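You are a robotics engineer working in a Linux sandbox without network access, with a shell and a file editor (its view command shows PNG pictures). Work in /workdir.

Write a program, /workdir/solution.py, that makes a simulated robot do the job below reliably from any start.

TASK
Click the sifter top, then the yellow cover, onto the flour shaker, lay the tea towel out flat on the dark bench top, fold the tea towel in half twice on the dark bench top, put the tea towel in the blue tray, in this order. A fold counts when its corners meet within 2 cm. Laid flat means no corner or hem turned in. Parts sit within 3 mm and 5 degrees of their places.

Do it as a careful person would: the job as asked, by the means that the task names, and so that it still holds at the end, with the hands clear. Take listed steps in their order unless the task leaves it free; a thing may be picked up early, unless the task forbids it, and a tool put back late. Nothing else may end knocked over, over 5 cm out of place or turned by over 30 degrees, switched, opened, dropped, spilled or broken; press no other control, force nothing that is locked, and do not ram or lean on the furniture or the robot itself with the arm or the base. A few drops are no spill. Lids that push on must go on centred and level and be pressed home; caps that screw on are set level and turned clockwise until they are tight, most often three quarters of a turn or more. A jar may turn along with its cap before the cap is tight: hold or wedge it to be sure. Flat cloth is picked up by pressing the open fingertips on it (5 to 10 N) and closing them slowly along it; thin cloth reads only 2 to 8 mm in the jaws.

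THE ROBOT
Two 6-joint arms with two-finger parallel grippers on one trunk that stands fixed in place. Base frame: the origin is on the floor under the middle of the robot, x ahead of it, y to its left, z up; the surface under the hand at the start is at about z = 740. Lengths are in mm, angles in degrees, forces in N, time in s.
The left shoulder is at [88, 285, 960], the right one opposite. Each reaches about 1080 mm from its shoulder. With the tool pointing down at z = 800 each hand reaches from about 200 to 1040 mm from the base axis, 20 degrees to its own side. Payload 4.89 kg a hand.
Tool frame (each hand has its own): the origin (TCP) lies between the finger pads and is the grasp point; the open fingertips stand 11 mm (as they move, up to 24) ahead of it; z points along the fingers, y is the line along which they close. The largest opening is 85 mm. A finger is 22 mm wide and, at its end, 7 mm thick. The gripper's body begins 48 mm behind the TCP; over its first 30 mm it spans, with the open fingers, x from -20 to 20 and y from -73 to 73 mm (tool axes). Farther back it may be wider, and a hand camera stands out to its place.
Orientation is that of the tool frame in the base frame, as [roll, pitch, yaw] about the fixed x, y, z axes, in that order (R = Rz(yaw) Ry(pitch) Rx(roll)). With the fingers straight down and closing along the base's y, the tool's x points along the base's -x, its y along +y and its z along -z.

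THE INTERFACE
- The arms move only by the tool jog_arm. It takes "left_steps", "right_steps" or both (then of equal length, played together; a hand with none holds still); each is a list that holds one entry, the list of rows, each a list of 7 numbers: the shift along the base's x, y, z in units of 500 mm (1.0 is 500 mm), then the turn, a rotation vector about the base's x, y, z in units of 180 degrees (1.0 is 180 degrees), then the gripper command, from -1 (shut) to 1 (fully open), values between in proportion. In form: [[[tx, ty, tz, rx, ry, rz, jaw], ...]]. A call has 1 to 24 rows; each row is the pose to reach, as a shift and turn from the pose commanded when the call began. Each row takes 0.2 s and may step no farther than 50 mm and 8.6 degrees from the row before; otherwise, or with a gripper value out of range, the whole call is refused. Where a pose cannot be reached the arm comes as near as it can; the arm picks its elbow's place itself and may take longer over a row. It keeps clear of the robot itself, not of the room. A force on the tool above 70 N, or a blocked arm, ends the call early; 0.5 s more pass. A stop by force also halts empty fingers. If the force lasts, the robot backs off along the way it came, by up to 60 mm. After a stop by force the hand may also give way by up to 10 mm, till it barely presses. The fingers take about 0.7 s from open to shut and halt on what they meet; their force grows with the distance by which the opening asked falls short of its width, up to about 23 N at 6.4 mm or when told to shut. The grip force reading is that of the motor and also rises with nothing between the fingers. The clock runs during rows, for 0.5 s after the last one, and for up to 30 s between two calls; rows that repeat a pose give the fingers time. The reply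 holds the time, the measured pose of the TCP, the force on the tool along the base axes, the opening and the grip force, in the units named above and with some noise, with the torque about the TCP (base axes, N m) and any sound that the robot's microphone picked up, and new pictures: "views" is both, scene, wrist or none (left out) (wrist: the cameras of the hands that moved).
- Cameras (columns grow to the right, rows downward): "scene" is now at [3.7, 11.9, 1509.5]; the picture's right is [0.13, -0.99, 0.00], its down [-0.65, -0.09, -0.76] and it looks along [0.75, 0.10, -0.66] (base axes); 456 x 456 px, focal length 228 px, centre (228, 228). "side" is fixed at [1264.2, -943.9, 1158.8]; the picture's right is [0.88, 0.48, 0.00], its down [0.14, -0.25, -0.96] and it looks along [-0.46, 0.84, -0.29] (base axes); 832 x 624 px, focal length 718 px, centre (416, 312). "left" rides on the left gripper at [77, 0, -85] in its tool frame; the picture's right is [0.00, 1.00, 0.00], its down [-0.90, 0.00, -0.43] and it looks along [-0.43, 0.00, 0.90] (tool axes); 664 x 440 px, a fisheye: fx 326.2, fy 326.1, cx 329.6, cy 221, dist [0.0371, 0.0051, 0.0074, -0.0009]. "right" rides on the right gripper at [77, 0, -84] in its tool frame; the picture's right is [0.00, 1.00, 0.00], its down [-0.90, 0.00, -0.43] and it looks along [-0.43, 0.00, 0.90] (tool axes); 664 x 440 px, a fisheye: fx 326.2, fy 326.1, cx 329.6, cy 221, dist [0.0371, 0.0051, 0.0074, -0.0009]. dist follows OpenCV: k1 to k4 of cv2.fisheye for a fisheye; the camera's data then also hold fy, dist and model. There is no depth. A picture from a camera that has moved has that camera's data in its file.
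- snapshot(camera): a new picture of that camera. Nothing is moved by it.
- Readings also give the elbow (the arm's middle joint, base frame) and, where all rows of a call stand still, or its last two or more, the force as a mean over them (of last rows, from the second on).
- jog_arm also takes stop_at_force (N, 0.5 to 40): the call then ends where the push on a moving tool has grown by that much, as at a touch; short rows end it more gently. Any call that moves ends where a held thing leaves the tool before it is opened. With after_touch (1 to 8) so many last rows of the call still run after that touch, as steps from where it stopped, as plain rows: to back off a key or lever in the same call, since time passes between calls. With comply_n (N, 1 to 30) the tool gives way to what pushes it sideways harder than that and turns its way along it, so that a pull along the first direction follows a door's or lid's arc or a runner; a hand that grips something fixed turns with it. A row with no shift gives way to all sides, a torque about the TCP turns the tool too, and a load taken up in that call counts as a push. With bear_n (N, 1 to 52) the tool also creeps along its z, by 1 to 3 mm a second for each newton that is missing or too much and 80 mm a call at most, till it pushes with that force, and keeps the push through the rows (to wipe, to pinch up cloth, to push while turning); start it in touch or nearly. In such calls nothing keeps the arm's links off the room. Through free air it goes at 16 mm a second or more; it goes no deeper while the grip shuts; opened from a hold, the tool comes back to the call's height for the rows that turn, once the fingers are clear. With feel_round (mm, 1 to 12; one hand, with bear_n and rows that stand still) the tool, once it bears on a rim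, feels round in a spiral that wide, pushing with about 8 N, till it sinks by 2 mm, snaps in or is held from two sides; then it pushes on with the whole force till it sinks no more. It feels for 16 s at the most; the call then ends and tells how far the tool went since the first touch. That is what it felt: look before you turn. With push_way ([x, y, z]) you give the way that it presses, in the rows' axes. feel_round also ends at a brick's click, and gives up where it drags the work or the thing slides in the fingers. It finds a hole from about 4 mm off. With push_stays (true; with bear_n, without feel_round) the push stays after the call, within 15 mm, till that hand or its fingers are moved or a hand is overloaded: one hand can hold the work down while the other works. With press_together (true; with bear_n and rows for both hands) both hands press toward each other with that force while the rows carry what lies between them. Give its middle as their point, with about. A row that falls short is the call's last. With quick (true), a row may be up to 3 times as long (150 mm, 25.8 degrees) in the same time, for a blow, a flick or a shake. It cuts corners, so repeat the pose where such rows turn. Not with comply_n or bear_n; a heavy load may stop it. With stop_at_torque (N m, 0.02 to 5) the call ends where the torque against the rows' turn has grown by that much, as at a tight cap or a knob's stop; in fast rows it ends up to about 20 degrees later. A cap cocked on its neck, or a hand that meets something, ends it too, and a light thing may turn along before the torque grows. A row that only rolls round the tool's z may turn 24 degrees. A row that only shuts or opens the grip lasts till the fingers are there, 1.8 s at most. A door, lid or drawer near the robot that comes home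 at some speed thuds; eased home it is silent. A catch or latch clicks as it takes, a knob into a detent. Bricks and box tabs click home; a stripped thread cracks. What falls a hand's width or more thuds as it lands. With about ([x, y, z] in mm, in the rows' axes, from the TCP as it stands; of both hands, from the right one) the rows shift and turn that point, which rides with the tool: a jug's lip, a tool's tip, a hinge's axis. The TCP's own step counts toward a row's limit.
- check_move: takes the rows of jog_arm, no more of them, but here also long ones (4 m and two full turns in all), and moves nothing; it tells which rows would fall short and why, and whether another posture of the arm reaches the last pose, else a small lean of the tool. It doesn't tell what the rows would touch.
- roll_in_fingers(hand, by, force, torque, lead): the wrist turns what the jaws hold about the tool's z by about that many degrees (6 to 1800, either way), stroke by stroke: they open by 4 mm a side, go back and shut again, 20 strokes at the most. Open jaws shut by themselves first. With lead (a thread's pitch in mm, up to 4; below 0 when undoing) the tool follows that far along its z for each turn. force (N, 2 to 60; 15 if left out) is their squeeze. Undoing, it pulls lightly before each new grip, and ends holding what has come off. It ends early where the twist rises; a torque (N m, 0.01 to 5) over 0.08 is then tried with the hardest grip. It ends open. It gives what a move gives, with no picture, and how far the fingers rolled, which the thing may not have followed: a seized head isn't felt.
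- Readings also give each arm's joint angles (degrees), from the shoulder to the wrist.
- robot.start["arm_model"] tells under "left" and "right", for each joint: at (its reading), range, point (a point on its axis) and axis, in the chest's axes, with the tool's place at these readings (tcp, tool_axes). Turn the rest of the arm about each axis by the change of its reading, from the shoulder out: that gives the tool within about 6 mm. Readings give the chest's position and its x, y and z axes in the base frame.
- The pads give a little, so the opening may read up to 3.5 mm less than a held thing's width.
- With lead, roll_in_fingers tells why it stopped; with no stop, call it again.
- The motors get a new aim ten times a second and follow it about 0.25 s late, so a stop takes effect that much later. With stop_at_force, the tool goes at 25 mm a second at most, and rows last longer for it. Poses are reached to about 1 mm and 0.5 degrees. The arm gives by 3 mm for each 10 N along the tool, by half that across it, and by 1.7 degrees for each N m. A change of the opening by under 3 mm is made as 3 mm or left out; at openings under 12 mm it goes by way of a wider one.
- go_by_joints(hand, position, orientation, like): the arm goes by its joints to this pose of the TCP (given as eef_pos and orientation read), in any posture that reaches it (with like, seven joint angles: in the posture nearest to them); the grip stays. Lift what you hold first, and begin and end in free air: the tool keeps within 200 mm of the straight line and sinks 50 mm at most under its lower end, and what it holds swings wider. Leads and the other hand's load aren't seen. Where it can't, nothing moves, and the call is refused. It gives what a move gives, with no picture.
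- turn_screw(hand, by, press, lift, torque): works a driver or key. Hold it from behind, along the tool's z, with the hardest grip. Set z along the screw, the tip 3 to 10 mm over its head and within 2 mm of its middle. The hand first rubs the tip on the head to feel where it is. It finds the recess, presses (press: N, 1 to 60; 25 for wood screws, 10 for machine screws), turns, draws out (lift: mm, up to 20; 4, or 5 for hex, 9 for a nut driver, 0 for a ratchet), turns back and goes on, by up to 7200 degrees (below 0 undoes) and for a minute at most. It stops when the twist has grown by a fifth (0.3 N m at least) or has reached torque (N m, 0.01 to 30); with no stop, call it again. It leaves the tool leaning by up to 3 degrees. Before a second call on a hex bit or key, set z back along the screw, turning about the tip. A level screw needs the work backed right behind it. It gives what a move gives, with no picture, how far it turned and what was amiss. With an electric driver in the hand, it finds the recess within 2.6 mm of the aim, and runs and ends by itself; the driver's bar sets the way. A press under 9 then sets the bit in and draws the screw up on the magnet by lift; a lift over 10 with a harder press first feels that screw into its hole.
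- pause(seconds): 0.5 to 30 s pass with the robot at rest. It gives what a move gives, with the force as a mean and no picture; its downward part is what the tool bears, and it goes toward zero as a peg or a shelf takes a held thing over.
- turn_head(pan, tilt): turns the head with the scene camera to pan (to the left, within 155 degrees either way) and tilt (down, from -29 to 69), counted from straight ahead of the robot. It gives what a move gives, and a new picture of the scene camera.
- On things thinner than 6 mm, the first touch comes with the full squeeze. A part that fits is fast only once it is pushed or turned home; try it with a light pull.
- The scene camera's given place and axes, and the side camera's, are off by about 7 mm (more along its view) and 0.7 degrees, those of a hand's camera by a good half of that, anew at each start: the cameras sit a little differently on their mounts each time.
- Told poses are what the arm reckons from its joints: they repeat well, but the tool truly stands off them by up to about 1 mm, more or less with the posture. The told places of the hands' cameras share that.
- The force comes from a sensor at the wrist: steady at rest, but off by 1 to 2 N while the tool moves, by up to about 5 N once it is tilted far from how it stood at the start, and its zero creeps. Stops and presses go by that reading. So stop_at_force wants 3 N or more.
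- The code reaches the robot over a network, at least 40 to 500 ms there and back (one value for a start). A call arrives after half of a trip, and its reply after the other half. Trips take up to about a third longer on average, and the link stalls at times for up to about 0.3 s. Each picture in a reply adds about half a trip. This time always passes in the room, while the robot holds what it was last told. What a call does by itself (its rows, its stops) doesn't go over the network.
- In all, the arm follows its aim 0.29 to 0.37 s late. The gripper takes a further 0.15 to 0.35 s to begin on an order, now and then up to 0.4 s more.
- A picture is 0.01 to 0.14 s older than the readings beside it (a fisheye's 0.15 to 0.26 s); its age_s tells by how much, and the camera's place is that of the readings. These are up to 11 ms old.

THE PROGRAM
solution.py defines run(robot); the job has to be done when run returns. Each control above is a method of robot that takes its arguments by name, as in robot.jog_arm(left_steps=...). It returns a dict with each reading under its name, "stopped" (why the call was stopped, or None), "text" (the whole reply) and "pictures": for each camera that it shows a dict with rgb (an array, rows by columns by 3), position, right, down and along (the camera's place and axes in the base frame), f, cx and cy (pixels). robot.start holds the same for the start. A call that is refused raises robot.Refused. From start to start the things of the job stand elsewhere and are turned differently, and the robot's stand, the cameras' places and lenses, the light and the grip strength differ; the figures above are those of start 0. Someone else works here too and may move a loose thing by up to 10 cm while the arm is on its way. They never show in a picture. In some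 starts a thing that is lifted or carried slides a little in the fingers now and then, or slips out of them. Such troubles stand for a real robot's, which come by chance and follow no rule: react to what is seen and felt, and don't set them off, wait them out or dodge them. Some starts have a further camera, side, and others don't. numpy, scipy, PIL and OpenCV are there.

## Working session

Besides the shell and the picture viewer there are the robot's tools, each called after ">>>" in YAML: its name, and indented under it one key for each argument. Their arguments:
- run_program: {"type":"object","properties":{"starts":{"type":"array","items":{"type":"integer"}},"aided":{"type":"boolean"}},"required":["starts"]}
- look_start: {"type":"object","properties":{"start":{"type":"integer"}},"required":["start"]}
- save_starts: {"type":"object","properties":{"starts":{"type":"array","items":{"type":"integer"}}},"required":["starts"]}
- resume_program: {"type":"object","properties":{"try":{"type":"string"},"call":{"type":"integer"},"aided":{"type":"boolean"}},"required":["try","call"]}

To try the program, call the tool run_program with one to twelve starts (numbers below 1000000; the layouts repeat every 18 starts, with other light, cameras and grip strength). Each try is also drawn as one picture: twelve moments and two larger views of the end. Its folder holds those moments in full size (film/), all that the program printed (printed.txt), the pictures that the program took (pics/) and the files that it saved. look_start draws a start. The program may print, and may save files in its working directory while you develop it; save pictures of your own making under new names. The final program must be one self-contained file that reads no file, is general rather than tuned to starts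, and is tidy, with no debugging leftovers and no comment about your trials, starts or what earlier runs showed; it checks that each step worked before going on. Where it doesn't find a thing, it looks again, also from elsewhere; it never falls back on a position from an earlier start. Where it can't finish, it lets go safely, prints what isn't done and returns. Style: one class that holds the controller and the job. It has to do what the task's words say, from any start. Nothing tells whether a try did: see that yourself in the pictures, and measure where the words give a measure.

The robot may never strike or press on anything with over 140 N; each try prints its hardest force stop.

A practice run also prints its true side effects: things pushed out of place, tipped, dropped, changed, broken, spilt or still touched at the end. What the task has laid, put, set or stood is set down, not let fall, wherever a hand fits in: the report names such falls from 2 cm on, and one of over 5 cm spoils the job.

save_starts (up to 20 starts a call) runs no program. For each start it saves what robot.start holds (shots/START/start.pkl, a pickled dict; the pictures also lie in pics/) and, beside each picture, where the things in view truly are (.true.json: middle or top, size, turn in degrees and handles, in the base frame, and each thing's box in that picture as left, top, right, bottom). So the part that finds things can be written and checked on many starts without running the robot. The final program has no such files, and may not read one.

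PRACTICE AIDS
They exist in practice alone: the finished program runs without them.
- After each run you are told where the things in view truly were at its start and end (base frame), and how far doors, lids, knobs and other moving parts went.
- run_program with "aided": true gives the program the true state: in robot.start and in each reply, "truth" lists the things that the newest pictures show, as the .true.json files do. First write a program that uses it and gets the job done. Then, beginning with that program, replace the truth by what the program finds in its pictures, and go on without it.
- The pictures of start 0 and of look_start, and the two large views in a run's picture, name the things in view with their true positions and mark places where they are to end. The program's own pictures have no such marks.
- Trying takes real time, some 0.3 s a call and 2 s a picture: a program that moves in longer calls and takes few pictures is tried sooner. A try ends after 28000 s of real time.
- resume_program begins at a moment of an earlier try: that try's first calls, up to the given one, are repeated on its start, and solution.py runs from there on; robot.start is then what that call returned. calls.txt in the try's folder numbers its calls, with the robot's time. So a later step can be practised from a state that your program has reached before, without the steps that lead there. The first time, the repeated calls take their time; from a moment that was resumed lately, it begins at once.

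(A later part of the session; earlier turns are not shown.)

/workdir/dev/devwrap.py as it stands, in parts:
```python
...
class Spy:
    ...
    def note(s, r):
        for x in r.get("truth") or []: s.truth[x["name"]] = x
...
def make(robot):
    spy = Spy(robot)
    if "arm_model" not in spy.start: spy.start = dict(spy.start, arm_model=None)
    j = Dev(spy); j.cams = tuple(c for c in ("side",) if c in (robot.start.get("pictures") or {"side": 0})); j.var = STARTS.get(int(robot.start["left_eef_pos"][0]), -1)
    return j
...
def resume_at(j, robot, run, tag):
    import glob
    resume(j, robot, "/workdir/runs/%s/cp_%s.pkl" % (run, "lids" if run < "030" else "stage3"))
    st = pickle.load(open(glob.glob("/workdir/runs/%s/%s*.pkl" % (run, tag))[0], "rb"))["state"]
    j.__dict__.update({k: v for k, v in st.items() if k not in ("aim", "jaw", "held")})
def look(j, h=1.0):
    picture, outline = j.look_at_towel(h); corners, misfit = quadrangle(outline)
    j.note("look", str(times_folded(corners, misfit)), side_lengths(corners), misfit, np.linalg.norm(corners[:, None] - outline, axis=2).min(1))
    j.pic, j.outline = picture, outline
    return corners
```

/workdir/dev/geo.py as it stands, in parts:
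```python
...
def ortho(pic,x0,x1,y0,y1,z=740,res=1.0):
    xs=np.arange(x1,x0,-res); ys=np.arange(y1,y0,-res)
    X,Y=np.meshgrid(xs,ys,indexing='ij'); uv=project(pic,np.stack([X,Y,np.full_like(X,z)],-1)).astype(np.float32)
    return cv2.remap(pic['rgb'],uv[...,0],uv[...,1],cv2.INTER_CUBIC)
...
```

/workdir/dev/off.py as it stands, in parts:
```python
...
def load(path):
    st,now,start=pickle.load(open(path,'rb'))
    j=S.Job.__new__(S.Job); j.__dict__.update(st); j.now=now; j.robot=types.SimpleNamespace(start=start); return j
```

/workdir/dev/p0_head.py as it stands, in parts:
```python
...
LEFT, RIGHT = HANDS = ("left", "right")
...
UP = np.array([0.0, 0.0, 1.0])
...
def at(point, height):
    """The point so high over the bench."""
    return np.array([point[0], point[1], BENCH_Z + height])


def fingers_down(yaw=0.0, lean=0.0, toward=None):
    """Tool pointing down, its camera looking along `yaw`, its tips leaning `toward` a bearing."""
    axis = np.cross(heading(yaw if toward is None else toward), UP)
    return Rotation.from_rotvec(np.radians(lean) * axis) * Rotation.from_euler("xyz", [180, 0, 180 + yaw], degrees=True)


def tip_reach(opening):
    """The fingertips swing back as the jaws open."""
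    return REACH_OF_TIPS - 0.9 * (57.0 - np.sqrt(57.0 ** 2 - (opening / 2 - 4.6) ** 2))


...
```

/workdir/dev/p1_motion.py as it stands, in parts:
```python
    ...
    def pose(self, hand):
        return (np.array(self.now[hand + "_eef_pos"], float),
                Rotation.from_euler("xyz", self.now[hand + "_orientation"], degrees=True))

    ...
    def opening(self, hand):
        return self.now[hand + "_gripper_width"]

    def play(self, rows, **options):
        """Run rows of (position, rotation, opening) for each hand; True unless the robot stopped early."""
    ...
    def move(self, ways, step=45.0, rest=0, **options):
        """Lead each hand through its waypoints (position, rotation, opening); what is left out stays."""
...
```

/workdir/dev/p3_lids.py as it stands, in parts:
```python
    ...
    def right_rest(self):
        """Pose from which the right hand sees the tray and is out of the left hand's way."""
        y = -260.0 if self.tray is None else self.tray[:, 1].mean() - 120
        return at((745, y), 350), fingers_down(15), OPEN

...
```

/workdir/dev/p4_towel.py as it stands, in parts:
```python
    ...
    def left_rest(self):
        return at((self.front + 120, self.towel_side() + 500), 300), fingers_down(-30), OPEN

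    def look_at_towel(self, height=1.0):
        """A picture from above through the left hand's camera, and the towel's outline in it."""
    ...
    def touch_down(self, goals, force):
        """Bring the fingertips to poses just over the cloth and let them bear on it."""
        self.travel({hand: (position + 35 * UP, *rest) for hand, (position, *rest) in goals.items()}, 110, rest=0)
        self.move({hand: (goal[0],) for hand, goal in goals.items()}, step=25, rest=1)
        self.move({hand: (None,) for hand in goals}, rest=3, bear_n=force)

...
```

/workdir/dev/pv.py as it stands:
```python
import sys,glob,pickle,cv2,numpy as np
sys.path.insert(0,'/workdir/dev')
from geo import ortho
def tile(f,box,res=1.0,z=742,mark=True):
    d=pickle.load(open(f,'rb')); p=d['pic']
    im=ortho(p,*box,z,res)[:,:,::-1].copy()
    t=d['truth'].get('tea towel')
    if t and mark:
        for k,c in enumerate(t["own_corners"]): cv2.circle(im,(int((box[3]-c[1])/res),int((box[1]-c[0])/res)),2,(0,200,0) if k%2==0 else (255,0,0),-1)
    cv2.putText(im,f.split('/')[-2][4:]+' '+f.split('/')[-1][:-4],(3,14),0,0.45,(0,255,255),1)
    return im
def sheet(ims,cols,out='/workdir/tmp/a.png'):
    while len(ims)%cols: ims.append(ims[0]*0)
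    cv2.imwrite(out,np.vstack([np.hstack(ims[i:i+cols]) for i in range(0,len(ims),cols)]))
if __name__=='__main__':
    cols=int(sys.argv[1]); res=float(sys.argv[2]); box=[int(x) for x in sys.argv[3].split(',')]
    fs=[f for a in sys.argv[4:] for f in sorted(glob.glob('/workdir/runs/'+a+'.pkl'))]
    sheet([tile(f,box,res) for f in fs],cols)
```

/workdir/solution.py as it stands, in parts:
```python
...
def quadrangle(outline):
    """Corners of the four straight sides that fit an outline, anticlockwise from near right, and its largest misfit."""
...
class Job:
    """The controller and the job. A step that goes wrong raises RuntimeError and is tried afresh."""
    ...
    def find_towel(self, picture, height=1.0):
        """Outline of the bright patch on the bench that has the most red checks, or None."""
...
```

View /workdir/tmp/a.png

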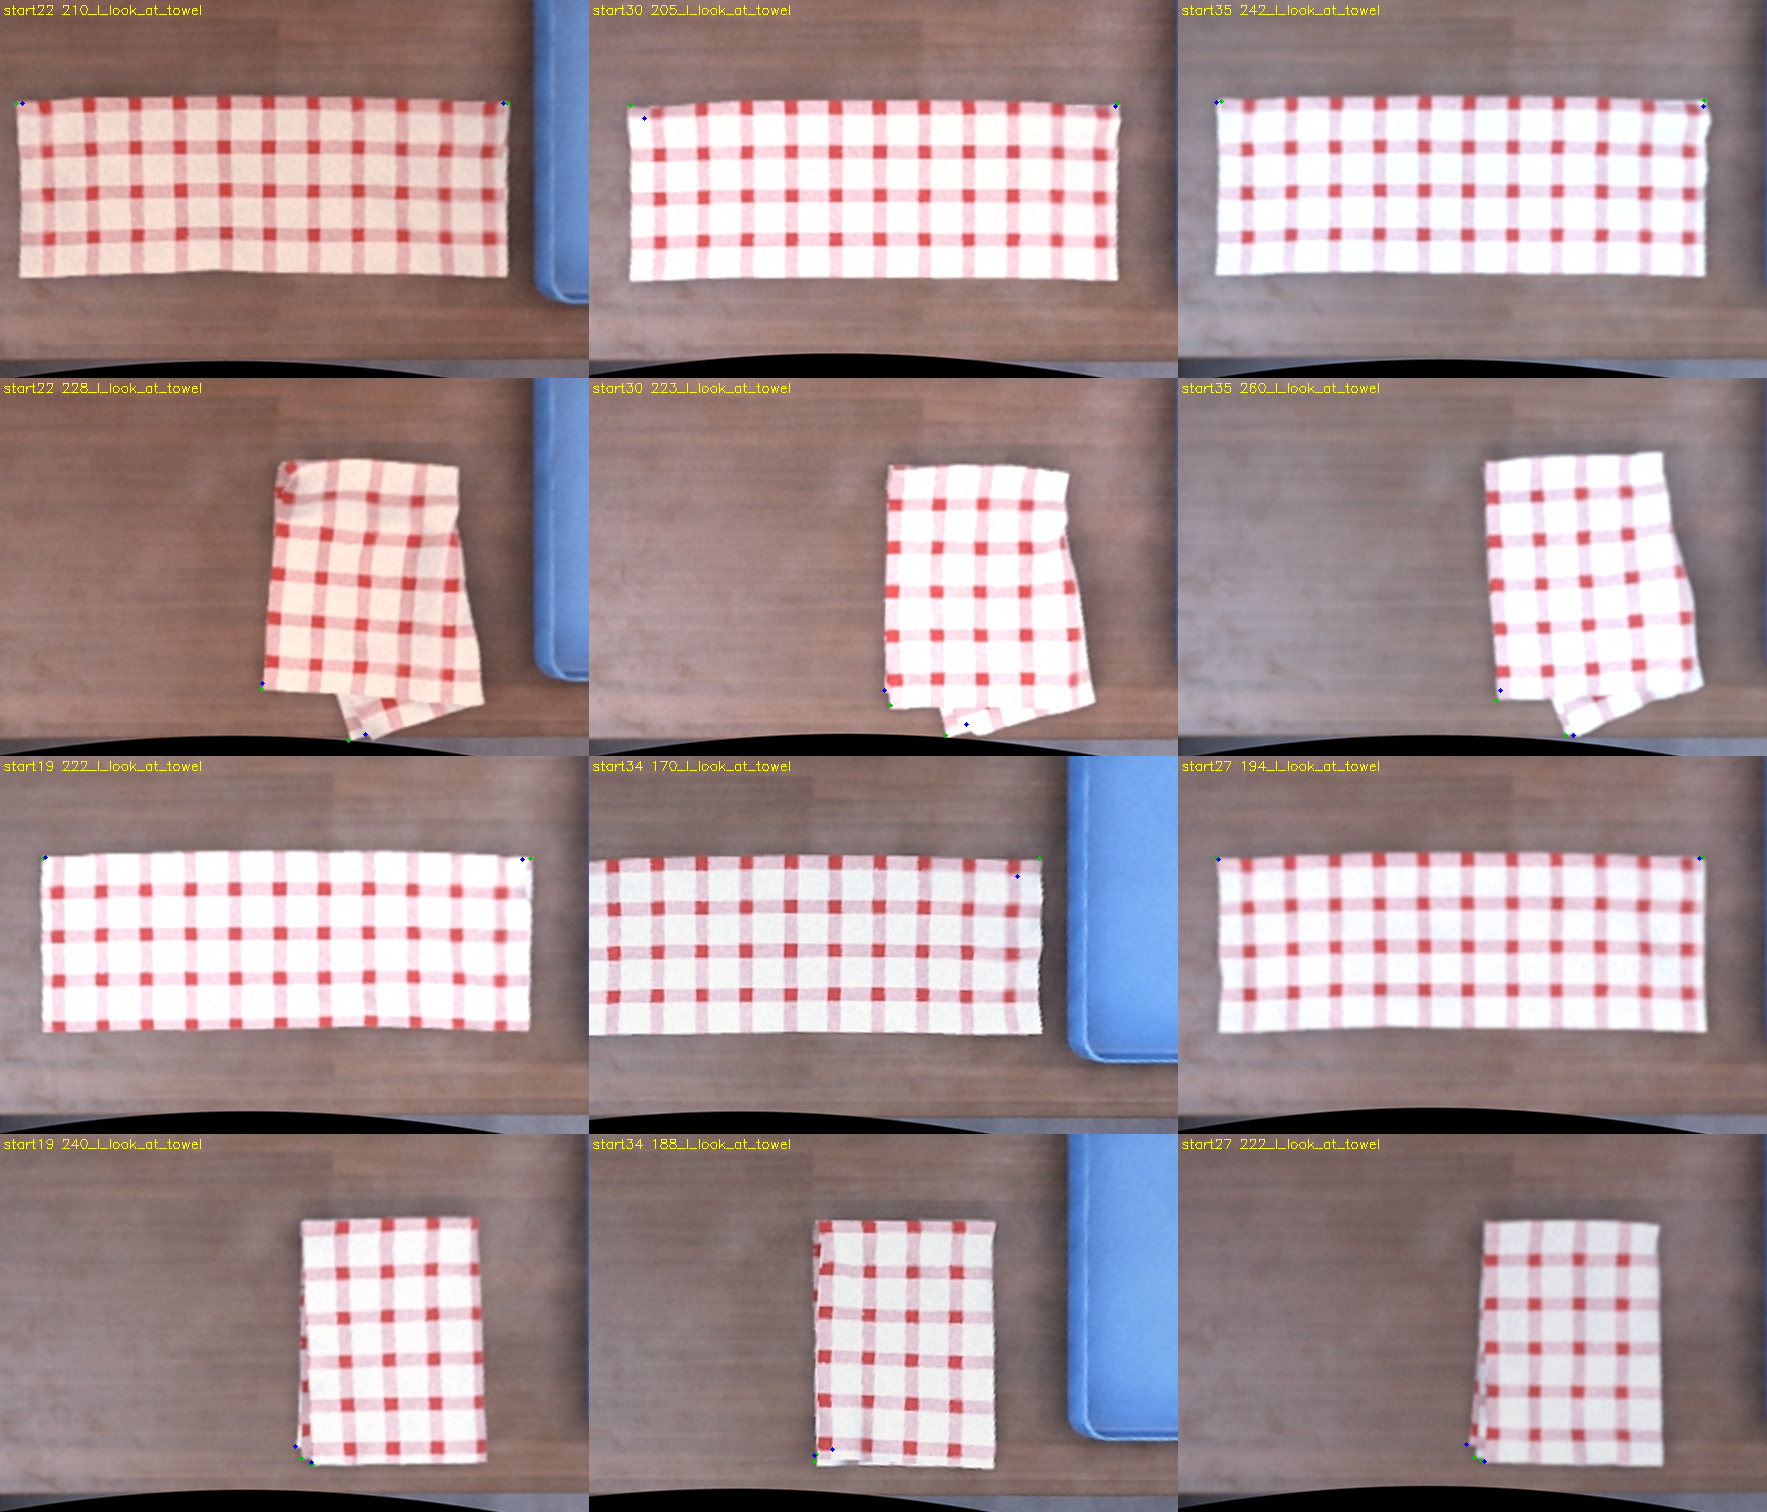

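```bash
cd /workdir/dev; cat > r8.py <<'E'
def trial(j, spot, force, width, splay, hand=LEFT, rows=6):
    rotation = fingers_down(0, -splay)
    goal = (at(spot, 8 + 11 * np.sin(np.radians(abs(splay)))) - rotation.apply([0, 0, tip_reach(width)]), rotation, width)
    j.touch_down({hand: goal}, force)
    z0 = j.pose(hand)[0][2]
    j.play({hand: [(j.aim[hand][0] + [0.2 * (i % 2), 0, 0], rotation, width * (1 - share))
                   for i, share in enumerate(np.minimum(np.arange(1, rows + 5) / rows, 1), 1)]}, bear_n=force)
    w1 = j.opening(hand)
    base = j.aim[hand][0]
    j.move({hand: [(base + lift * UP,) for lift in (0.5, 1, 2, 4, 7)]}, rest=2)
    j.note("trial", spot, force, width, splay, "->", w1 * 10, j.opening(hand) * 10, j.now[hand + "_grasp_force"])
    j.move({hand: (base,)}, step=4)
    j.play({hand: [(j.aim[hand][0] + [0.2 * (i % 2), 0, 0], rotation, (width + 6) * share)
                   for i, share in enumerate(np.minimum(np.arange(1, 7) / 4, 1), 1)]}, bear_n=force)
    j.move({hand: (j.aim[hand][0] + 40 * UP,)})
def run(robot):
    j = make(robot)
    try:
        resume_at(j, robot, "017_start0", "141")
        c = look(j, 3.5)
        far = j.outline[:, 0].max() - 2
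        for k, (force, width, splay) in enumerate(PLAN):
            trial(j, np.array([far - 14, c[1][1] + 50 + 67 * (k % 6) + 25 * (k // 6)]), force, width, splay)
            if k % 6 == 5: look(j, 3.5)
    except Exception:
        print(traceback.format_exc()[-400:], file=j.robot.notes, flush=True)
PLAN = [(7, 48, 20), (13, 48, 20), (7, 48, 0), (13, 48, 0), (7, 66, 20), (13, 66, 20)]
E
ls ../runs/017_start0 | grep -i "14[01]\|cp_"; ./mk.sh p0_head.py p1_motion.py p2_vision.py p3_lids.py p4_towel.py p5_job.py devwrap.py r8.py
```

```text
141_l_look_at_towel.pkl
cp_f1.pkl
cp_flat.pkl
cp_lids.pkl
ok
```

>>> resume_program:
  try: "017_start0"
  call: 141
  aided: true

```text
start 0: the program ran to its end; ended at 286 s after 5 calls; force stops 0; side effects: none; picture: runs/039_start0/film.png
truly, at the start (base frame, mm): flour shaker middle [653.0, 537.0, 784.0], turned -114.0 degrees; sifter top middle [682.0, 343.0, 751.0], turned 150.0 degrees; shaker cover middle [765.0, 599.0, 747.0], turned 11.0 degrees; tea towel middle [860.0, 106.0, 760.0], its own corners [[804.0, 229.0, 741.0], [800.0, 120.0, 741.0], [970.0, 1.0, 741.0], [823.0, 46.0, 773.0]], 20% lying open; dark bench top top [885.0, 100.0, 740.0], turned -90.0 degrees; linen tray top [780.0, -245.0, 744.0], turned -90.0 degrees; blue tray middle [780.0, -245.0, 755.0], turned -90.0 degrees
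truly, at the end (base frame, mm): flour shaker middle [926.0, 571.0, 784.0], turned -115.0 degrees; sifter top middle [926.0, 571.0, 831.0], turned 147.0 degrees; shaker cover middle [926.0, 571.0, 841.0], turned 12.0 degrees; tea towel middle [738.0, 144.0, 742.0], its own corners [[809.0, -77.0, 745.0], [809.0, -69.0, 741.0], [806.0, 364.0, 741.0], [809.0, 357.0, 742.0]], 51% lying open; dark bench top top [885.0, 100.0, 740.0], turned -90.0 degrees; linen tray top [780.0, -245.0, 744.0], turned -90.0 degrees; blue tray middle [780.0, -245.0, 755.0], turned -90.0 degrees
```

```bash
cd /workdir/runs; d=$(ls -d 039*); cat $d/notes.txt
```

```text
look #3 t282 1 [156,438,156,431] 7 [0,6,7,1] | open 0.51 top 10 gaps [7, 8, 426, 433, 434, 441]
lution.py", line 767, in touch_down
    self.travel({hand: (position + 35 * UP, *rest) for hand, (position, *rest) in goals.items()}, 110, rest=0)
    ~~~~~~~~~~~^^^^^^^^^^^^^^^^^^^^^^^^^^^^^^^^^^^^^^^^^^^^^^^^^^^^^^^^^^^^^^^^^^^^^^^^^^^^^^^^^^^^^^^^^^^^^^^
  File "solution.py", line 336, in travel
    raise RuntimeError("an arm fell short of its goal")
RuntimeError: an arm fell short of its goal
```

```bash
cd /workdir/dev; python3 - <<'E'
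s=open('r8.py').read()
s=s.replace("""            trial(j, np.array([far - 14, c[1][1] + 50 + 67 * (k % 6) + 25 * (k // 6)]), force, width, splay)
""","""            y = c[1][1] + 50 + 67 * (k % 6) + 25 * (k // 6)
            hand = RIGHT if y < 140 else LEFT
            j.move({LEFT: j.left_rest()} if hand == RIGHT else {RIGHT: j.right_rest()})
            trial(j, np.array([far - 14, y]), force, width, splay, hand)
""")
s=s.replace("PLAN = [(7, 48, 20), (13, 48, 20), (7, 48, 0), (13, 48, 0), (7, 66, 20), (13, 66, 20)]","PLAN = [(7, 48, 20), (13, 48, 20), (7, 48, 20), (13, 48, 20), (7, 48, 20), (13, 48, 20)]")
open('r8.py','w').write(s)
E
./mk.sh p0_head.py p1_motion.py p2_vision.py p3_lids.py p4_towel.py p5_job.py devwrap.py r8.py
```

```text
ok
```

>>> resume_program:
  try: "017_start0"
  call: 141
  aided: true

```text
start 0: the program ran to its end; ended at 289 s after 6 calls; force stops 0; side effects: none; picture: runs/040_start0/film.png
truly, at the start (base frame, mm): flour shaker middle [653.0, 537.0, 784.0], turned -114.0 degrees; sifter top middle [682.0, 343.0, 751.0], turned 150.0 degrees; shaker cover middle [765.0, 599.0, 747.0], turned 11.0 degrees; tea towel middle [860.0, 106.0, 760.0], its own corners [[804.0, 229.0, 741.0], [800.0, 120.0, 741.0], [970.0, 1.0, 741.0], [823.0, 46.0, 773.0]], 20% lying open; dark bench top top [885.0, 100.0, 740.0], turned -90.0 degrees; linen tray top [780.0, -245.0, 744.0], turned -90.0 degrees; blue tray middle [780.0, -245.0, 755.0], turned -90.0 degrees
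truly, at the end (base frame, mm): flour shaker middle [926.0, 571.0, 784.0], turned -115.0 degrees; sifter top middle [926.0, 571.0, 831.0], turned 147.0 degrees; shaker cover middle [926.0, 571.0, 841.0], turned 12.0 degrees; tea towel middle [738.0, 144.0, 742.0], its own corners [[809.0, -77.0, 745.0], [809.0, -69.0, 741.0], [806.0, 364.0, 741.0], [809.0, 357.0, 742.0]], 51% lying open; dark bench top top [885.0, 100.0, 740.0], turned -90.0 degrees; linen tray top [780.0, -245.0, 744.0], turned -90.0 degrees; blue tray middle [780.0, -245.0, 755.0], turned -90.0 degrees
```

```bash
cd /workdir/runs; d=$(ls -d 040*); cat $d/notes.txt
```

```text
look #3 t282 1 [155,439,157,431] 8 [1,8,7,1] | open 0.51 top 10 gaps [7, 8, 426, 433, 434, 441]
lution.py", line 767, in touch_down
    self.travel({hand: (position + 35 * UP, *rest) for hand, (position, *rest) in goals.items()}, 110, rest=0)
    ~~~~~~~~~~~^^^^^^^^^^^^^^^^^^^^^^^^^^^^^^^^^^^^^^^^^^^^^^^^^^^^^^^^^^^^^^^^^^^^^^^^^^^^^^^^^^^^^^^^^^^^^^^
  File "solution.py", line 336, in travel
    raise RuntimeError("an arm fell short of its goal")
RuntimeError: an arm fell short of its goal
```

```bash
cd /workdir/dev; python3 - <<'E'
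s=open('r8.py').read()
s=s.replace("PLAN = [(7, 48, 20), (13, 48, 20), (7, 48, 20), (13, 48, 20), (7, 48, 20), (13, 48, 20)]","PLAN = [(7, 48, 0), (13, 48, 0), (7, 48, 0), (13, 48, 20), (7, 48, 20), (13, 48, 20), (13, 48, 0), (7, 48, 0), (13, 48, 0), (7, 48, 20), (13, 48, 20), (7, 48, 20)]")
open('r8.py','w').write(s)
E
./mk.sh p0_head.py p1_motion.py p2_vision.py p3_lids.py p4_towel.py p5_job.py devwrap.py r8.py
```

```text
ok
```

>>> resume_program:
  try: "017_start0"
  call: 141
  aided: true

```text
start 0: the program ran to its end; ended at 356 s after 39 calls; force stops 0; side effects: none; picture: runs/041_start0/film.png
truly, at the start (base frame, mm): flour shaker middle [653.0, 537.0, 784.0], turned -114.0 degrees; sifter top middle [682.0, 343.0, 751.0], turned 150.0 degrees; shaker cover middle [765.0, 599.0, 747.0], turned 11.0 degrees; tea towel middle [860.0, 106.0, 760.0], its own corners [[804.0, 229.0, 741.0], [800.0, 120.0, 741.0], [970.0, 1.0, 741.0], [823.0, 46.0, 773.0]], 20% lying open; dark bench top top [885.0, 100.0, 740.0], turned -90.0 degrees; linen tray top [780.0, -245.0, 744.0], turned -90.0 degrees; blue tray middle [780.0, -245.0, 755.0], turned -90.0 degrees
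truly, at the end (base frame, mm): flour shaker middle [926.0, 571.0, 784.0], turned -115.0 degrees; sifter top middle [926.0, 571.0, 831.0], turned 147.0 degrees; shaker cover middle [926.0, 571.0, 841.0], turned 12.0 degrees; tea towel middle [759.0, 123.0, 744.0], its own corners [[840.0, -61.0, 747.0], [832.0, -70.0, 741.0], [843.0, 322.0, 741.0], [847.0, 311.0, 743.0]], 47% lying open; dark bench top top [885.0, 100.0, 740.0], turned -90.0 degrees; linen tray top [780.0, -245.0, 744.0], turned -90.0 degrees; blue tray middle [780.0, -245.0, 755.0], turned -90.0 degrees
```

```bash
cd /workdir/runs; d=$(ls -d 041*); cat $d/notes.txt
```

```text
look #3 t282 1 [155,439,157,431] 8 [1,8,7,1] | open 0.51 top 10 gaps [7, 8, 426, 433, 434, 441]
trial #9 t296 [802,-27] 7 48 0 -> 85 69 11 
trial #18 t313 [802,40] 13 48 0 -> 39 39 23 
trial #27 t330 [802,107] 7 48 0 -> 113 108 22 
trial #36 t350 [802,174] 13 48 20 -> 85 44 7 
im[hand][0] + 40 * UP,)})
    ~~~~~~^^^^^^^^^^^^^^^^^^^^^^^^^^^^^^^^^^^^^
  File "solution.py", line 320, in move
    finished = self.play({hand: way + way[-1:] * rest for hand, way in rows.items()}, **options)
  File "solution.py", line 296, in play
    raise RuntimeError(stopped)
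RuntimeError: stopped in row 1 (left hand): the held thing left the tool; the commanded pose is now the measured one
```

```bash
cd /workdir/runs; for s in 19 27 34 22 30 35; do echo $s; grep "fold_again>pinch_line>pinch {'bear" 038_start$s/log.txt | cut -c1-200;  grep -A8 "fold_again>pinch_line>pinch {'bear" 038_start$s/log.txt | grep "lay_away>lead" | cut -c1-200; done; cd ../dev; python3 - <<'E'
import pickle,glob,numpy as np,sys
sys.path.insert(0,'/workdir')
import solution as S
np.set_printoptions(precision=1,suppress=True,linewidth=200)
for f in ['038_start19/222','038_start27/194','038_start34/170']:
    d=pickle.load(open(glob.glob('/workdir/runs/'+f+'*.pkl')[0],'rb'))
    j=S.Job.__new__(S.Job); j.__dict__.update(d['state'])
    o=j.find_towel(d['pic'],3.5); c,m=S.quadrangle(o); print(f,c.tolist().__repr__()[:0],c.round(1).tolist())
    print('   true',[ [round(v) for v in k[:2]] for k in d['truth']['tea towel']['own_corners']])
E
```

```text
19
226 t=474.6 fold_again>pinch_line>pinch {'bear_n': 7} | l [805.2, 145.1, 767.5] F[-0.1, 0.7, 8.7] w8.4 g16.8 | r [664.5, 146.6, 767.6] F[-1.5, 0.2, 6.6] w7.2 g4.5 
234 t=493.3 fold_again>lay_away>lead {} | l [795.8, 120.6, 775.0] F[-1.4, 1.4, 3.0] w5.6 g5.5 | r [795.9, -20.8, 774.8] F[-1.4, -0.6, -0.9] w3.6 g34.8 
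27
198 t=404.0 fold_again>pinch_line>pinch {'bear_n': 7} | l [804.3, 147.1, 768.7] F[1.3, -0.9, 7.1] w4.7 g27.1 | r [664.5, 147.2, 767.9] F[1.2, -1.2, 6.1] w3.9 g6.3 
34
174 t=408.4 fold_again>pinch_line>pinch {'bear_n': 7} | l [801.5, 216.4, 768.8] F[-0.6, -0.2, 7.9] w5.9 g19.7 | r [660.8, 217.2, 767.7] F[-0.3, 1.2, 7.2] w8.1 g4.7 
182 t=430.4 fold_again>lay_away>lead {} | l [794.1, 188.8, 776.6] F[-2.1, 0.1, 7.3] w4.3 g28.3 | r [794.2, 47.9, 776.0] F[-1.0, 1.1, 5.4] w3.7 g24.8 
22
214 t=457.1 fold_again>pinch_line>pinch {'bear_n': 7} | l [804.2, 167.9, 768.7] F[-0.3, 0.0, 9.3] w7.1 g1.6 | r [664.1, 163.7, 768.4] F[1.7, -1.1, 7.9] w8.0 g5.9 
222 t=475.8 fold_again>lay_away>lead {} | l [795.3, 139.9, 775.0] F[-1.2, -1.4, 0.4] w2.4 g17.5 | r [795.1, -0.8, 775.6] F[0.6, 0.3, 4.4] w3.6 g21.5 
30
209 t=463.6 fold_again>pinch_line>pinch {'bear_n': 7} | l [801.4, 146.8, 768.6] F[0.5, -1.3, 7.4] w2.4 g18.6 | r [660.7, 147.2, 766.8] F[0.1, 2.0, 7.6] w2.9 g38.8 
217 t=482.9 fold_again>lay_away>lead {} | l [793.5, 120.5, 774.1] F[-0.1, -0.5, 0.1] w2.4 g19.0 | r [794.4, -19.9, 776.3] F[1.1, 0.1, 3.4] w3.2 g39.0 
35
246 t=518.9 fold_again>pinch_line>pinch {'bear_n': 7} | l [804.8, 147.2, 768.3] F[0.3, 0.3, 7.3] w2.4 g14.1 | r [663.5, 149.5, 767.6] F[0.6, -1.1, 8.0] w6.5 g4.8 
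254 t=538.8 fold_again>lay_away>lead {} | l [795.1, 120.6, 775.0] F[-0.7, -0.2, 1.0] w2.4 g14.1 | r [795.5, -20.5, 777.3] F[-1.4, -0.6, 6.6] w2.7 g43.9 
038_start19/222  [[657.0999755859375, -74.5999984741211], [812.4000244140625, -77.0999984741211], [812.7000122070312, 361.5], [654.5999755859375, 361.5]]
   true [[808, -77], [807, -70], [808, 361], [809, 359]]
038_start27/194  [[655.0999755859375, -72.5999984741211], [810.9000244140625, -72.5999984741211], [811.7999877929688, 362.70001220703125], [657.0, 360.6000061035156]]
   true [[808, 365], [807, 364], [809, -72], [808, -69]]
038_start34/170  [[653.2999877929688, -2.200000047683716], [809.7000122070312, -6.400000095367432], [807.2999877929688, 433.5], [651.0, 429.3999938964844]]
   true [[808, -5], [792, 14], [805, 436], [806, 432]]
```

```bash
cd /workdir/runs; python3 - <<'E'
import pickle,glob,numpy as np
for f in sorted(glob.glob('0[12]?_start*/*look_at_towel.pkl')):
    try: t=pickle.load(open(f,'rb'))['truth']['tea towel']
    except Exception as e: continue
    c=np.array(t['own_corners'],float)
    if 0.22<t['lies_open']<0.3 and np.ptp(c,axis=0).max()<45:
        c[:,2]-=740; print(f[:16],c[np.argsort(c[:,2])].round().astype(int).tolist())
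E
```

```text
017_start11/190_ [[841, 116, 1], [856, 124, 1], [853, 131, 7], [855, 108, 8]]
017_start6/153_l [[843, 184, 1], [850, 178, 1], [834, 207, 3], [846, 190, 3]]
018_start0/022_l [[837, 228, 1], [847, 220, 10], [835, 217, 16], [837, 235, 23]]
019_start0/020_l [[632, 134, 1], [630, 129, 3], [626, 135, 5], [635, 139, 6]]
020_start0/003_l [[632, 134, 1], [630, 129, 3], [626, 135, 5], [635, 139, 6]]
021_start0/003_l [[632, 134, 1], [630, 129, 3], [626, 135, 5], [635, 139, 6]]
022_start0/003_l [[632, 134, 1], [630, 129, 3], [626, 135, 5], [635, 139, 6]]
023_start0/023_l [[632, 133, 1], [626, 128, 2], [621, 135, 4], [632, 139, 6]]
025_start0/003_l [[632, 133, 1], [626, 128, 2], [621, 135, 4], [632, 139, 6]]
026_start0/003_l [[632, 133, 1], [626, 128, 2], [621, 135, 4], [632, 139, 6]]
027_start0/003_l [[632, 133, 1], [626, 128, 2], [621, 135, 4], [632, 139, 6]]
028_start0/003_l [[632, 133, 1], [626, 128, 2], [621, 135, 4], [632, 139, 6]]
```

```bash
cd /workdir/dev; cat > trailstat.py <<'E'
import sys,glob,pickle,re,numpy as np
for run in sys.argv[1:]:
  for d in sorted(glob.glob(f'/workdir/runs/{run}_*'),key=lambda d:int(d.split('start')[1])):
    out=[]; last=None
    for l in open(d+'/notes.txt').read().splitlines():
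        m=re.match(r'pinch #\d+ t\d+ \[(\d+),(\d+)\] *$',l)
        if m:
            if last is not None: out.append(f'R{last}')
            last=m.group(1)
        m=re.match(r'trail #(\d+) t\d+ (\d+)',l)
        if m:
            fs=glob.glob(f'{d}/{int(m.group(1)):03d}_*.pkl'); p=pickle.load(open(fs[0],'rb')); c=np.array(p['truth']['tea towel']['own_corners'],float)
            tcp=p['state']['aim']['left'][0]; dist=np.sort(np.linalg.norm(c[:,:2]-tcp[:2],axis=1)).round().astype(int)
            out.append(f"#{m.group(1)} w{last}:{m.group(2)}({'/'.join(map(str,dist))})"); last=None
        if l.startswith('look'):
            if last is not None: out.append(f'R{last}'); last=None
            if out and not out[-1].startswith('>'): out.append('>'+(re.search(r'open ([\d.]+)',l) or [0,''])[1])
        if l.startswith('hem') and out and out[-1].startswith('>'): out[-1]+='H'*('H' not in out[-1])
    print(d.split('/')[-1][:3]+'_'+d.split('start')[1],' '.join(out))
E
python3 trailstat.py 038
```

```text
038_19 #71 w44:395(62/104/339/395) #85 w32:376(32/179/326/344) #99 w20:409(27/177/342/407) R20 >0.55H
038_21 
038_22 #60 w41:425(51/139/368/425) #74 w15:405(82/146/337/409) #88 w27:423(41/207/260/422) R0 >0.36 #111 w20:479(32/208/268/481) R24 >0.56H #239 w27:340(117/174/244/344) #253 w27:367(28/201/330/369) #267 w24:377(27/45/363/376) R44 >0.47
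038_23 #70 w44:391(33/136/340/391) #84 w20:481(18/149/404/483) R24 >0.56H #243 w24:478(22/214/344/465) R28 >0.54
038_25 #70 w31:392(46/140/308/390) #84 w23:371(47/141/335/371) #98 w16:491(16/271/405/492) R23 >0.58H
038_27 #69 w57:400(35/119/300/393) R8 >0.34 #94 w23:441(33/126/273/442) R23 >0.51H #232 w44:414(21/22/384/390) #245 w29:364(100/107/352/358) #258 w75:411(12/217/316/413) R23 >0.52
038_30 #70 w67:390(53/134/344/405) #84 w19:442(2/223/352/445) R24 >0.34 #111 w29:484(32/217/357/487) R24 >0.42H #234 w19:320(68/211/214/330) #248 w32:380(31/74/287/384) #262 w29:332(35/202/301/321) R32 >0.41
038_31 #71 w55:424(25/166/371/419) #85 w23:399(23/193/318/406) #99 w23:416(29/163/323/418) R21 >0.28 #126 w23:446(13/223/357/452) R32 >0.55H #197 w55:420(82/102/404/423) #212 w55:354(6/27/349/358) #226 w23:391(42/87/385/396) R108 >0.51
038_32 #73 w60:363(61/120/123/363) #87 w24:375(17/223/357/387) #101 w41:379(73/170/362/378) R0 >0.33 #122 w20:412(52/130/388/412) #136 w24:461(19/249/276/463) R24 >0.47 #163 w24:338(123/165/312/347) #177 w24:290(23/32/240/268) #191 w32:307(170/178/289/306) R24 >0.28
038_33 #70 w48:417(51/75/349/419) #84 w23:447(22/230/371/447) R23 >0.50 #111 w23:429(36/205/394/434) #125 w32:349(33/205/288/349) #139 w23:364(33/49/328/364) R23 >0.54H
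038_34 #60 w40:423(55/138/330/423) #74 w25:459(22/236/304/460) R25 >0.59H
038_35 #70 w32:374(44/143/341/373) #84 w24:403(43/142/313/404) #98 w24:414(24/242/345/417) R19 >0.56H
```

```bash
cd /workdir/dev; python3 pv.py 4 1.25 560,950,-100,560 '038_start32/*trail' '038_start22/2*trail' '038_start30/2*trail' '038_start27/2*trail' '038_start31/[12][912]?_*trail'
```

```text
(no output)
```

View /workdir/tmp/a.png

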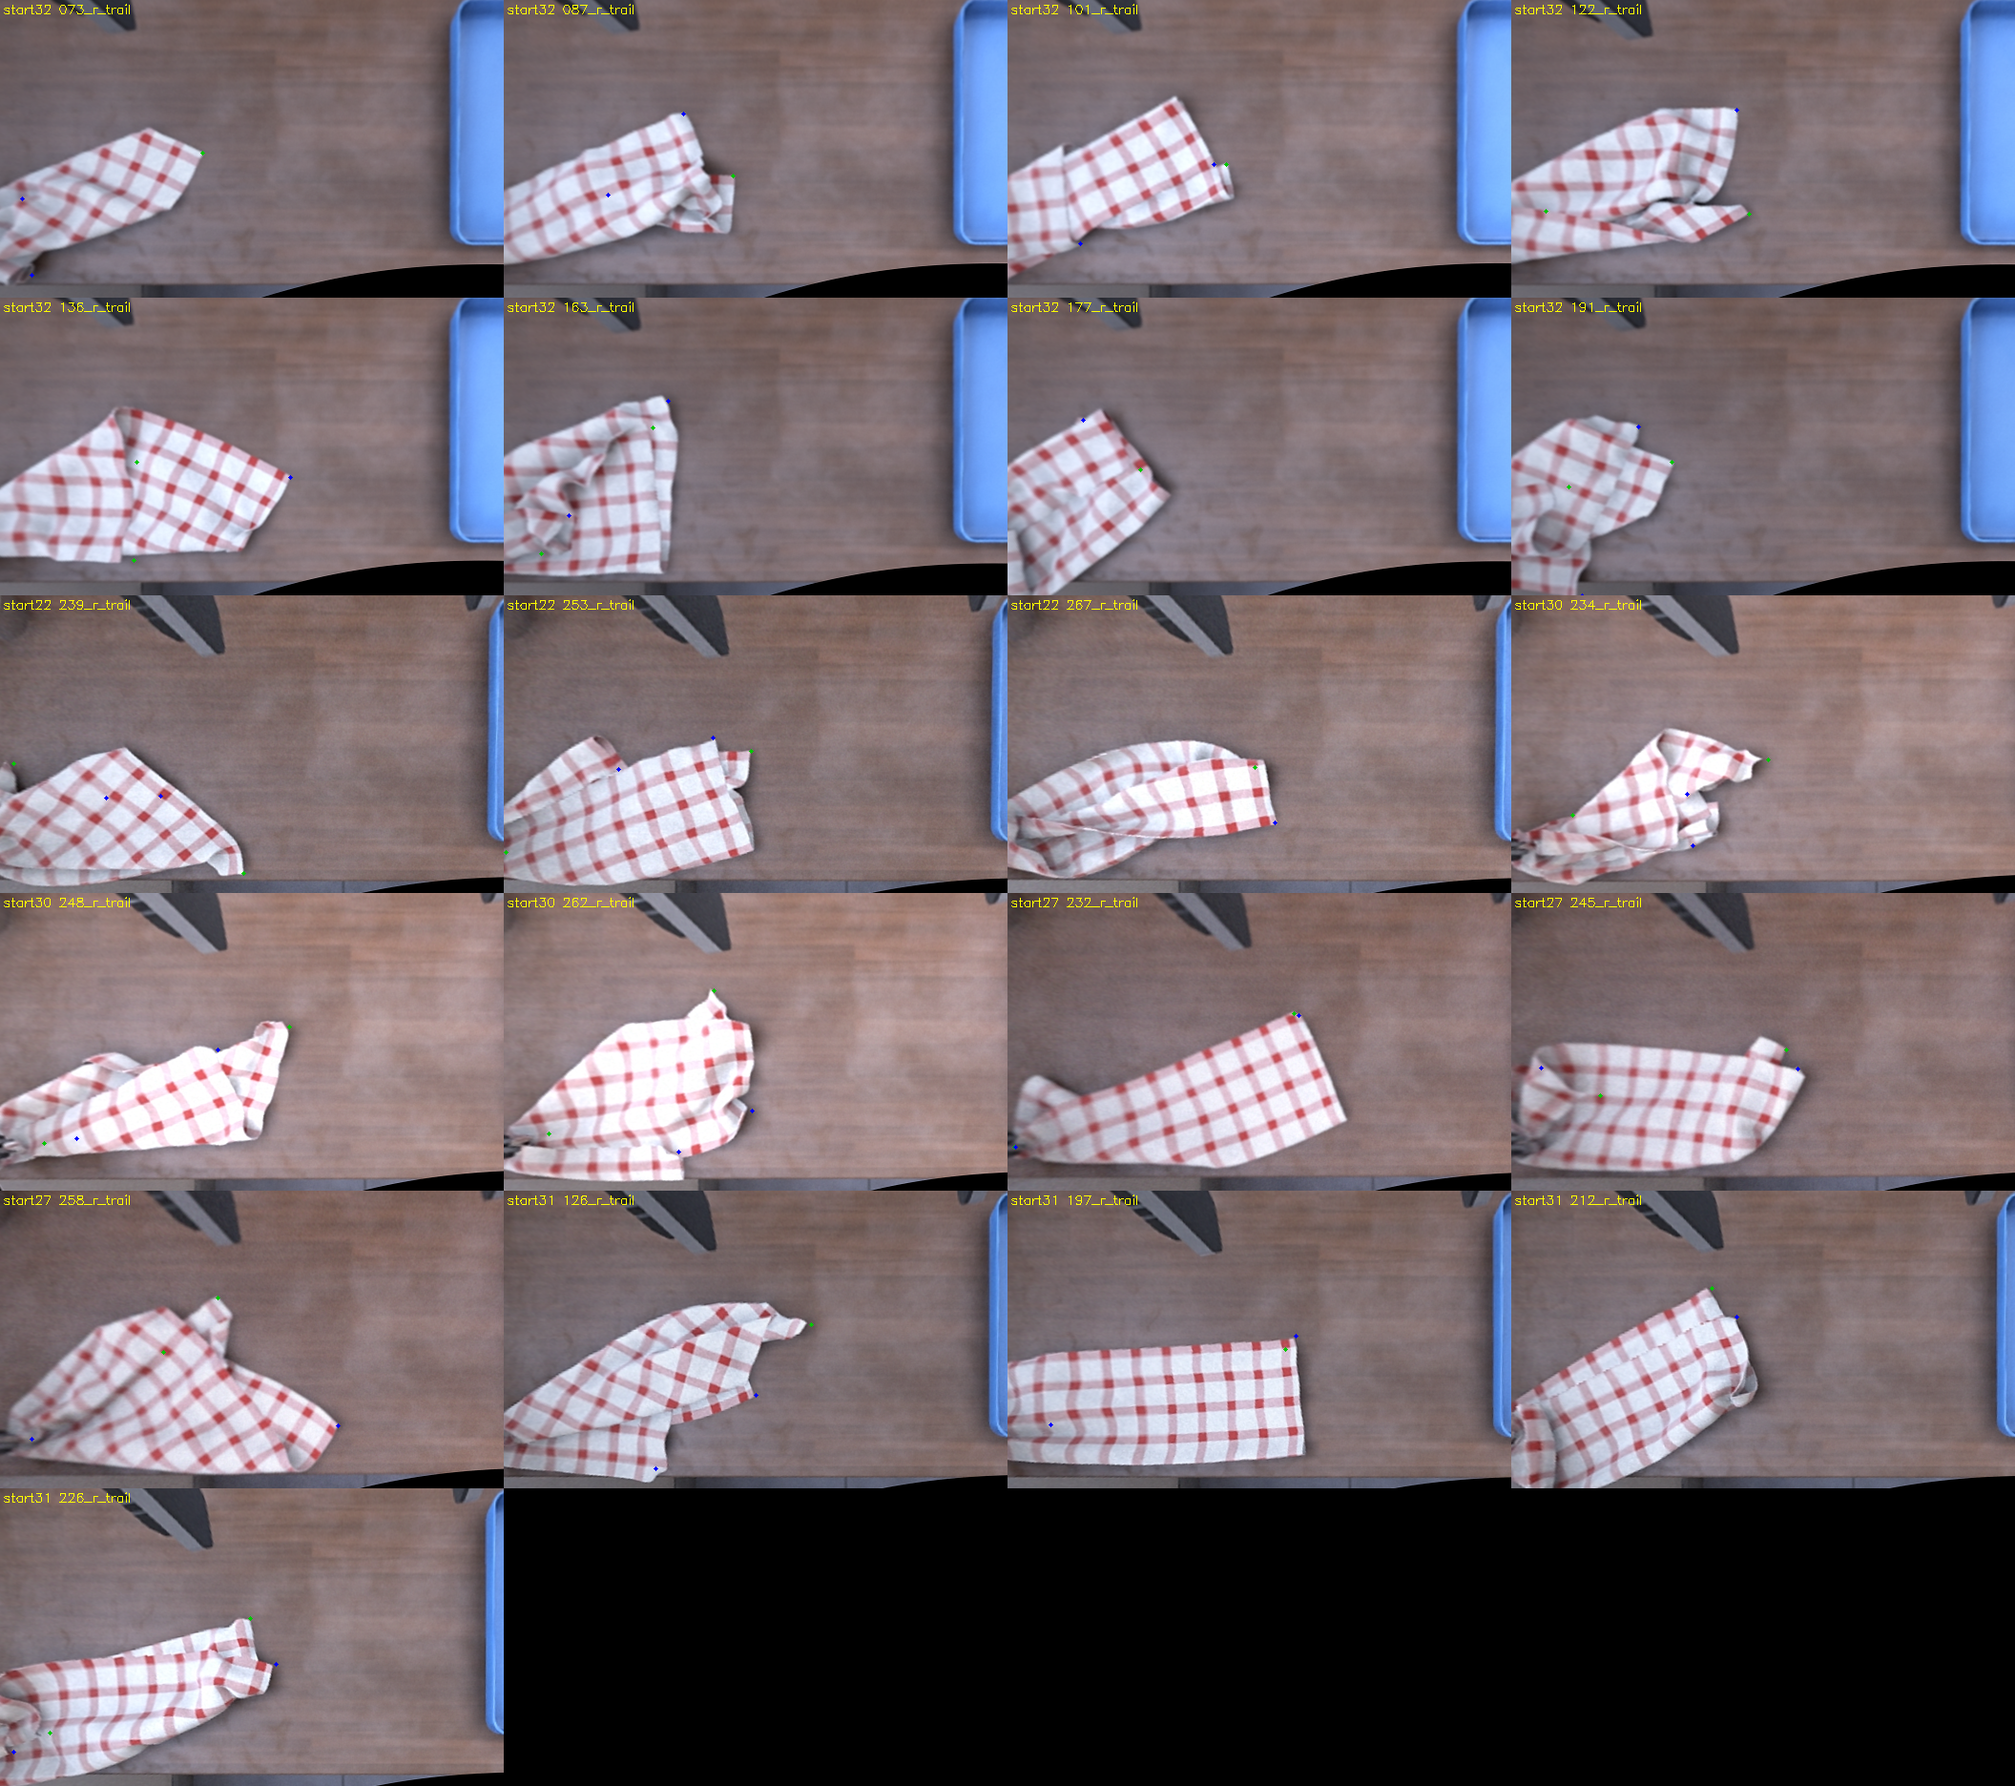

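```bash
cd /workdir/dev; cat > corn.py <<'E'
import sys,glob,pickle,cv2,numpy as np
sys.path.insert(0,'/workdir/dev')
from geo import ortho
rows=[]
for a in sys.argv[1:]:
  for f in sorted(glob.glob('/workdir/runs/'+a+'*.pkl')):
    d=pickle.load(open(f,'rb')); p=d['pic']; c=np.array(d['truth']['tea towel']['own_corners'],float); m=c.mean(0)
    order=np.argsort(np.arctan2(c[:,1]-m[1],c[:,0]-m[0])); ims=[]
    for k in order:
        box=(c[k,0]-40,c[k,0]+40,c[k,1]-40,c[k,1]+40)
        im=cv2.resize(ortho(p,*box,742,0.5)[:,:,::-1],(160,160)).copy(); cv2.circle(im,(80,80),2,(0,200,0) if k%2==0 else (255,0,0),-1)
        cv2.putText(im,'z%d'%(c[k,2]-740),(120,154),0,0.45,(0,255,0),1); ims.append(im)
    r=np.hstack(ims+[ims[0][:,:8]*0]); cv2.putText(r,f.split('/')[-2][4:]+' '+f.split('/')[-1][:3],(3,14),0,0.45,(0,255,255),1); rows.append(r)
if len(rows)%2: rows.append(rows[0]*0)
cv2.imwrite('/workdir/tmp/a.png',np.vstack([np.hstack(rows[i:i+2]) for i in range(0,len(rows),2)]))
E
python3 corn.py 038_start25/{141,167,193,219} 038_start30/{189,205} 038_start34/{154,170} 038_start31/{169,185} 038_start19/{206,222}
```

```text
(no output)
```

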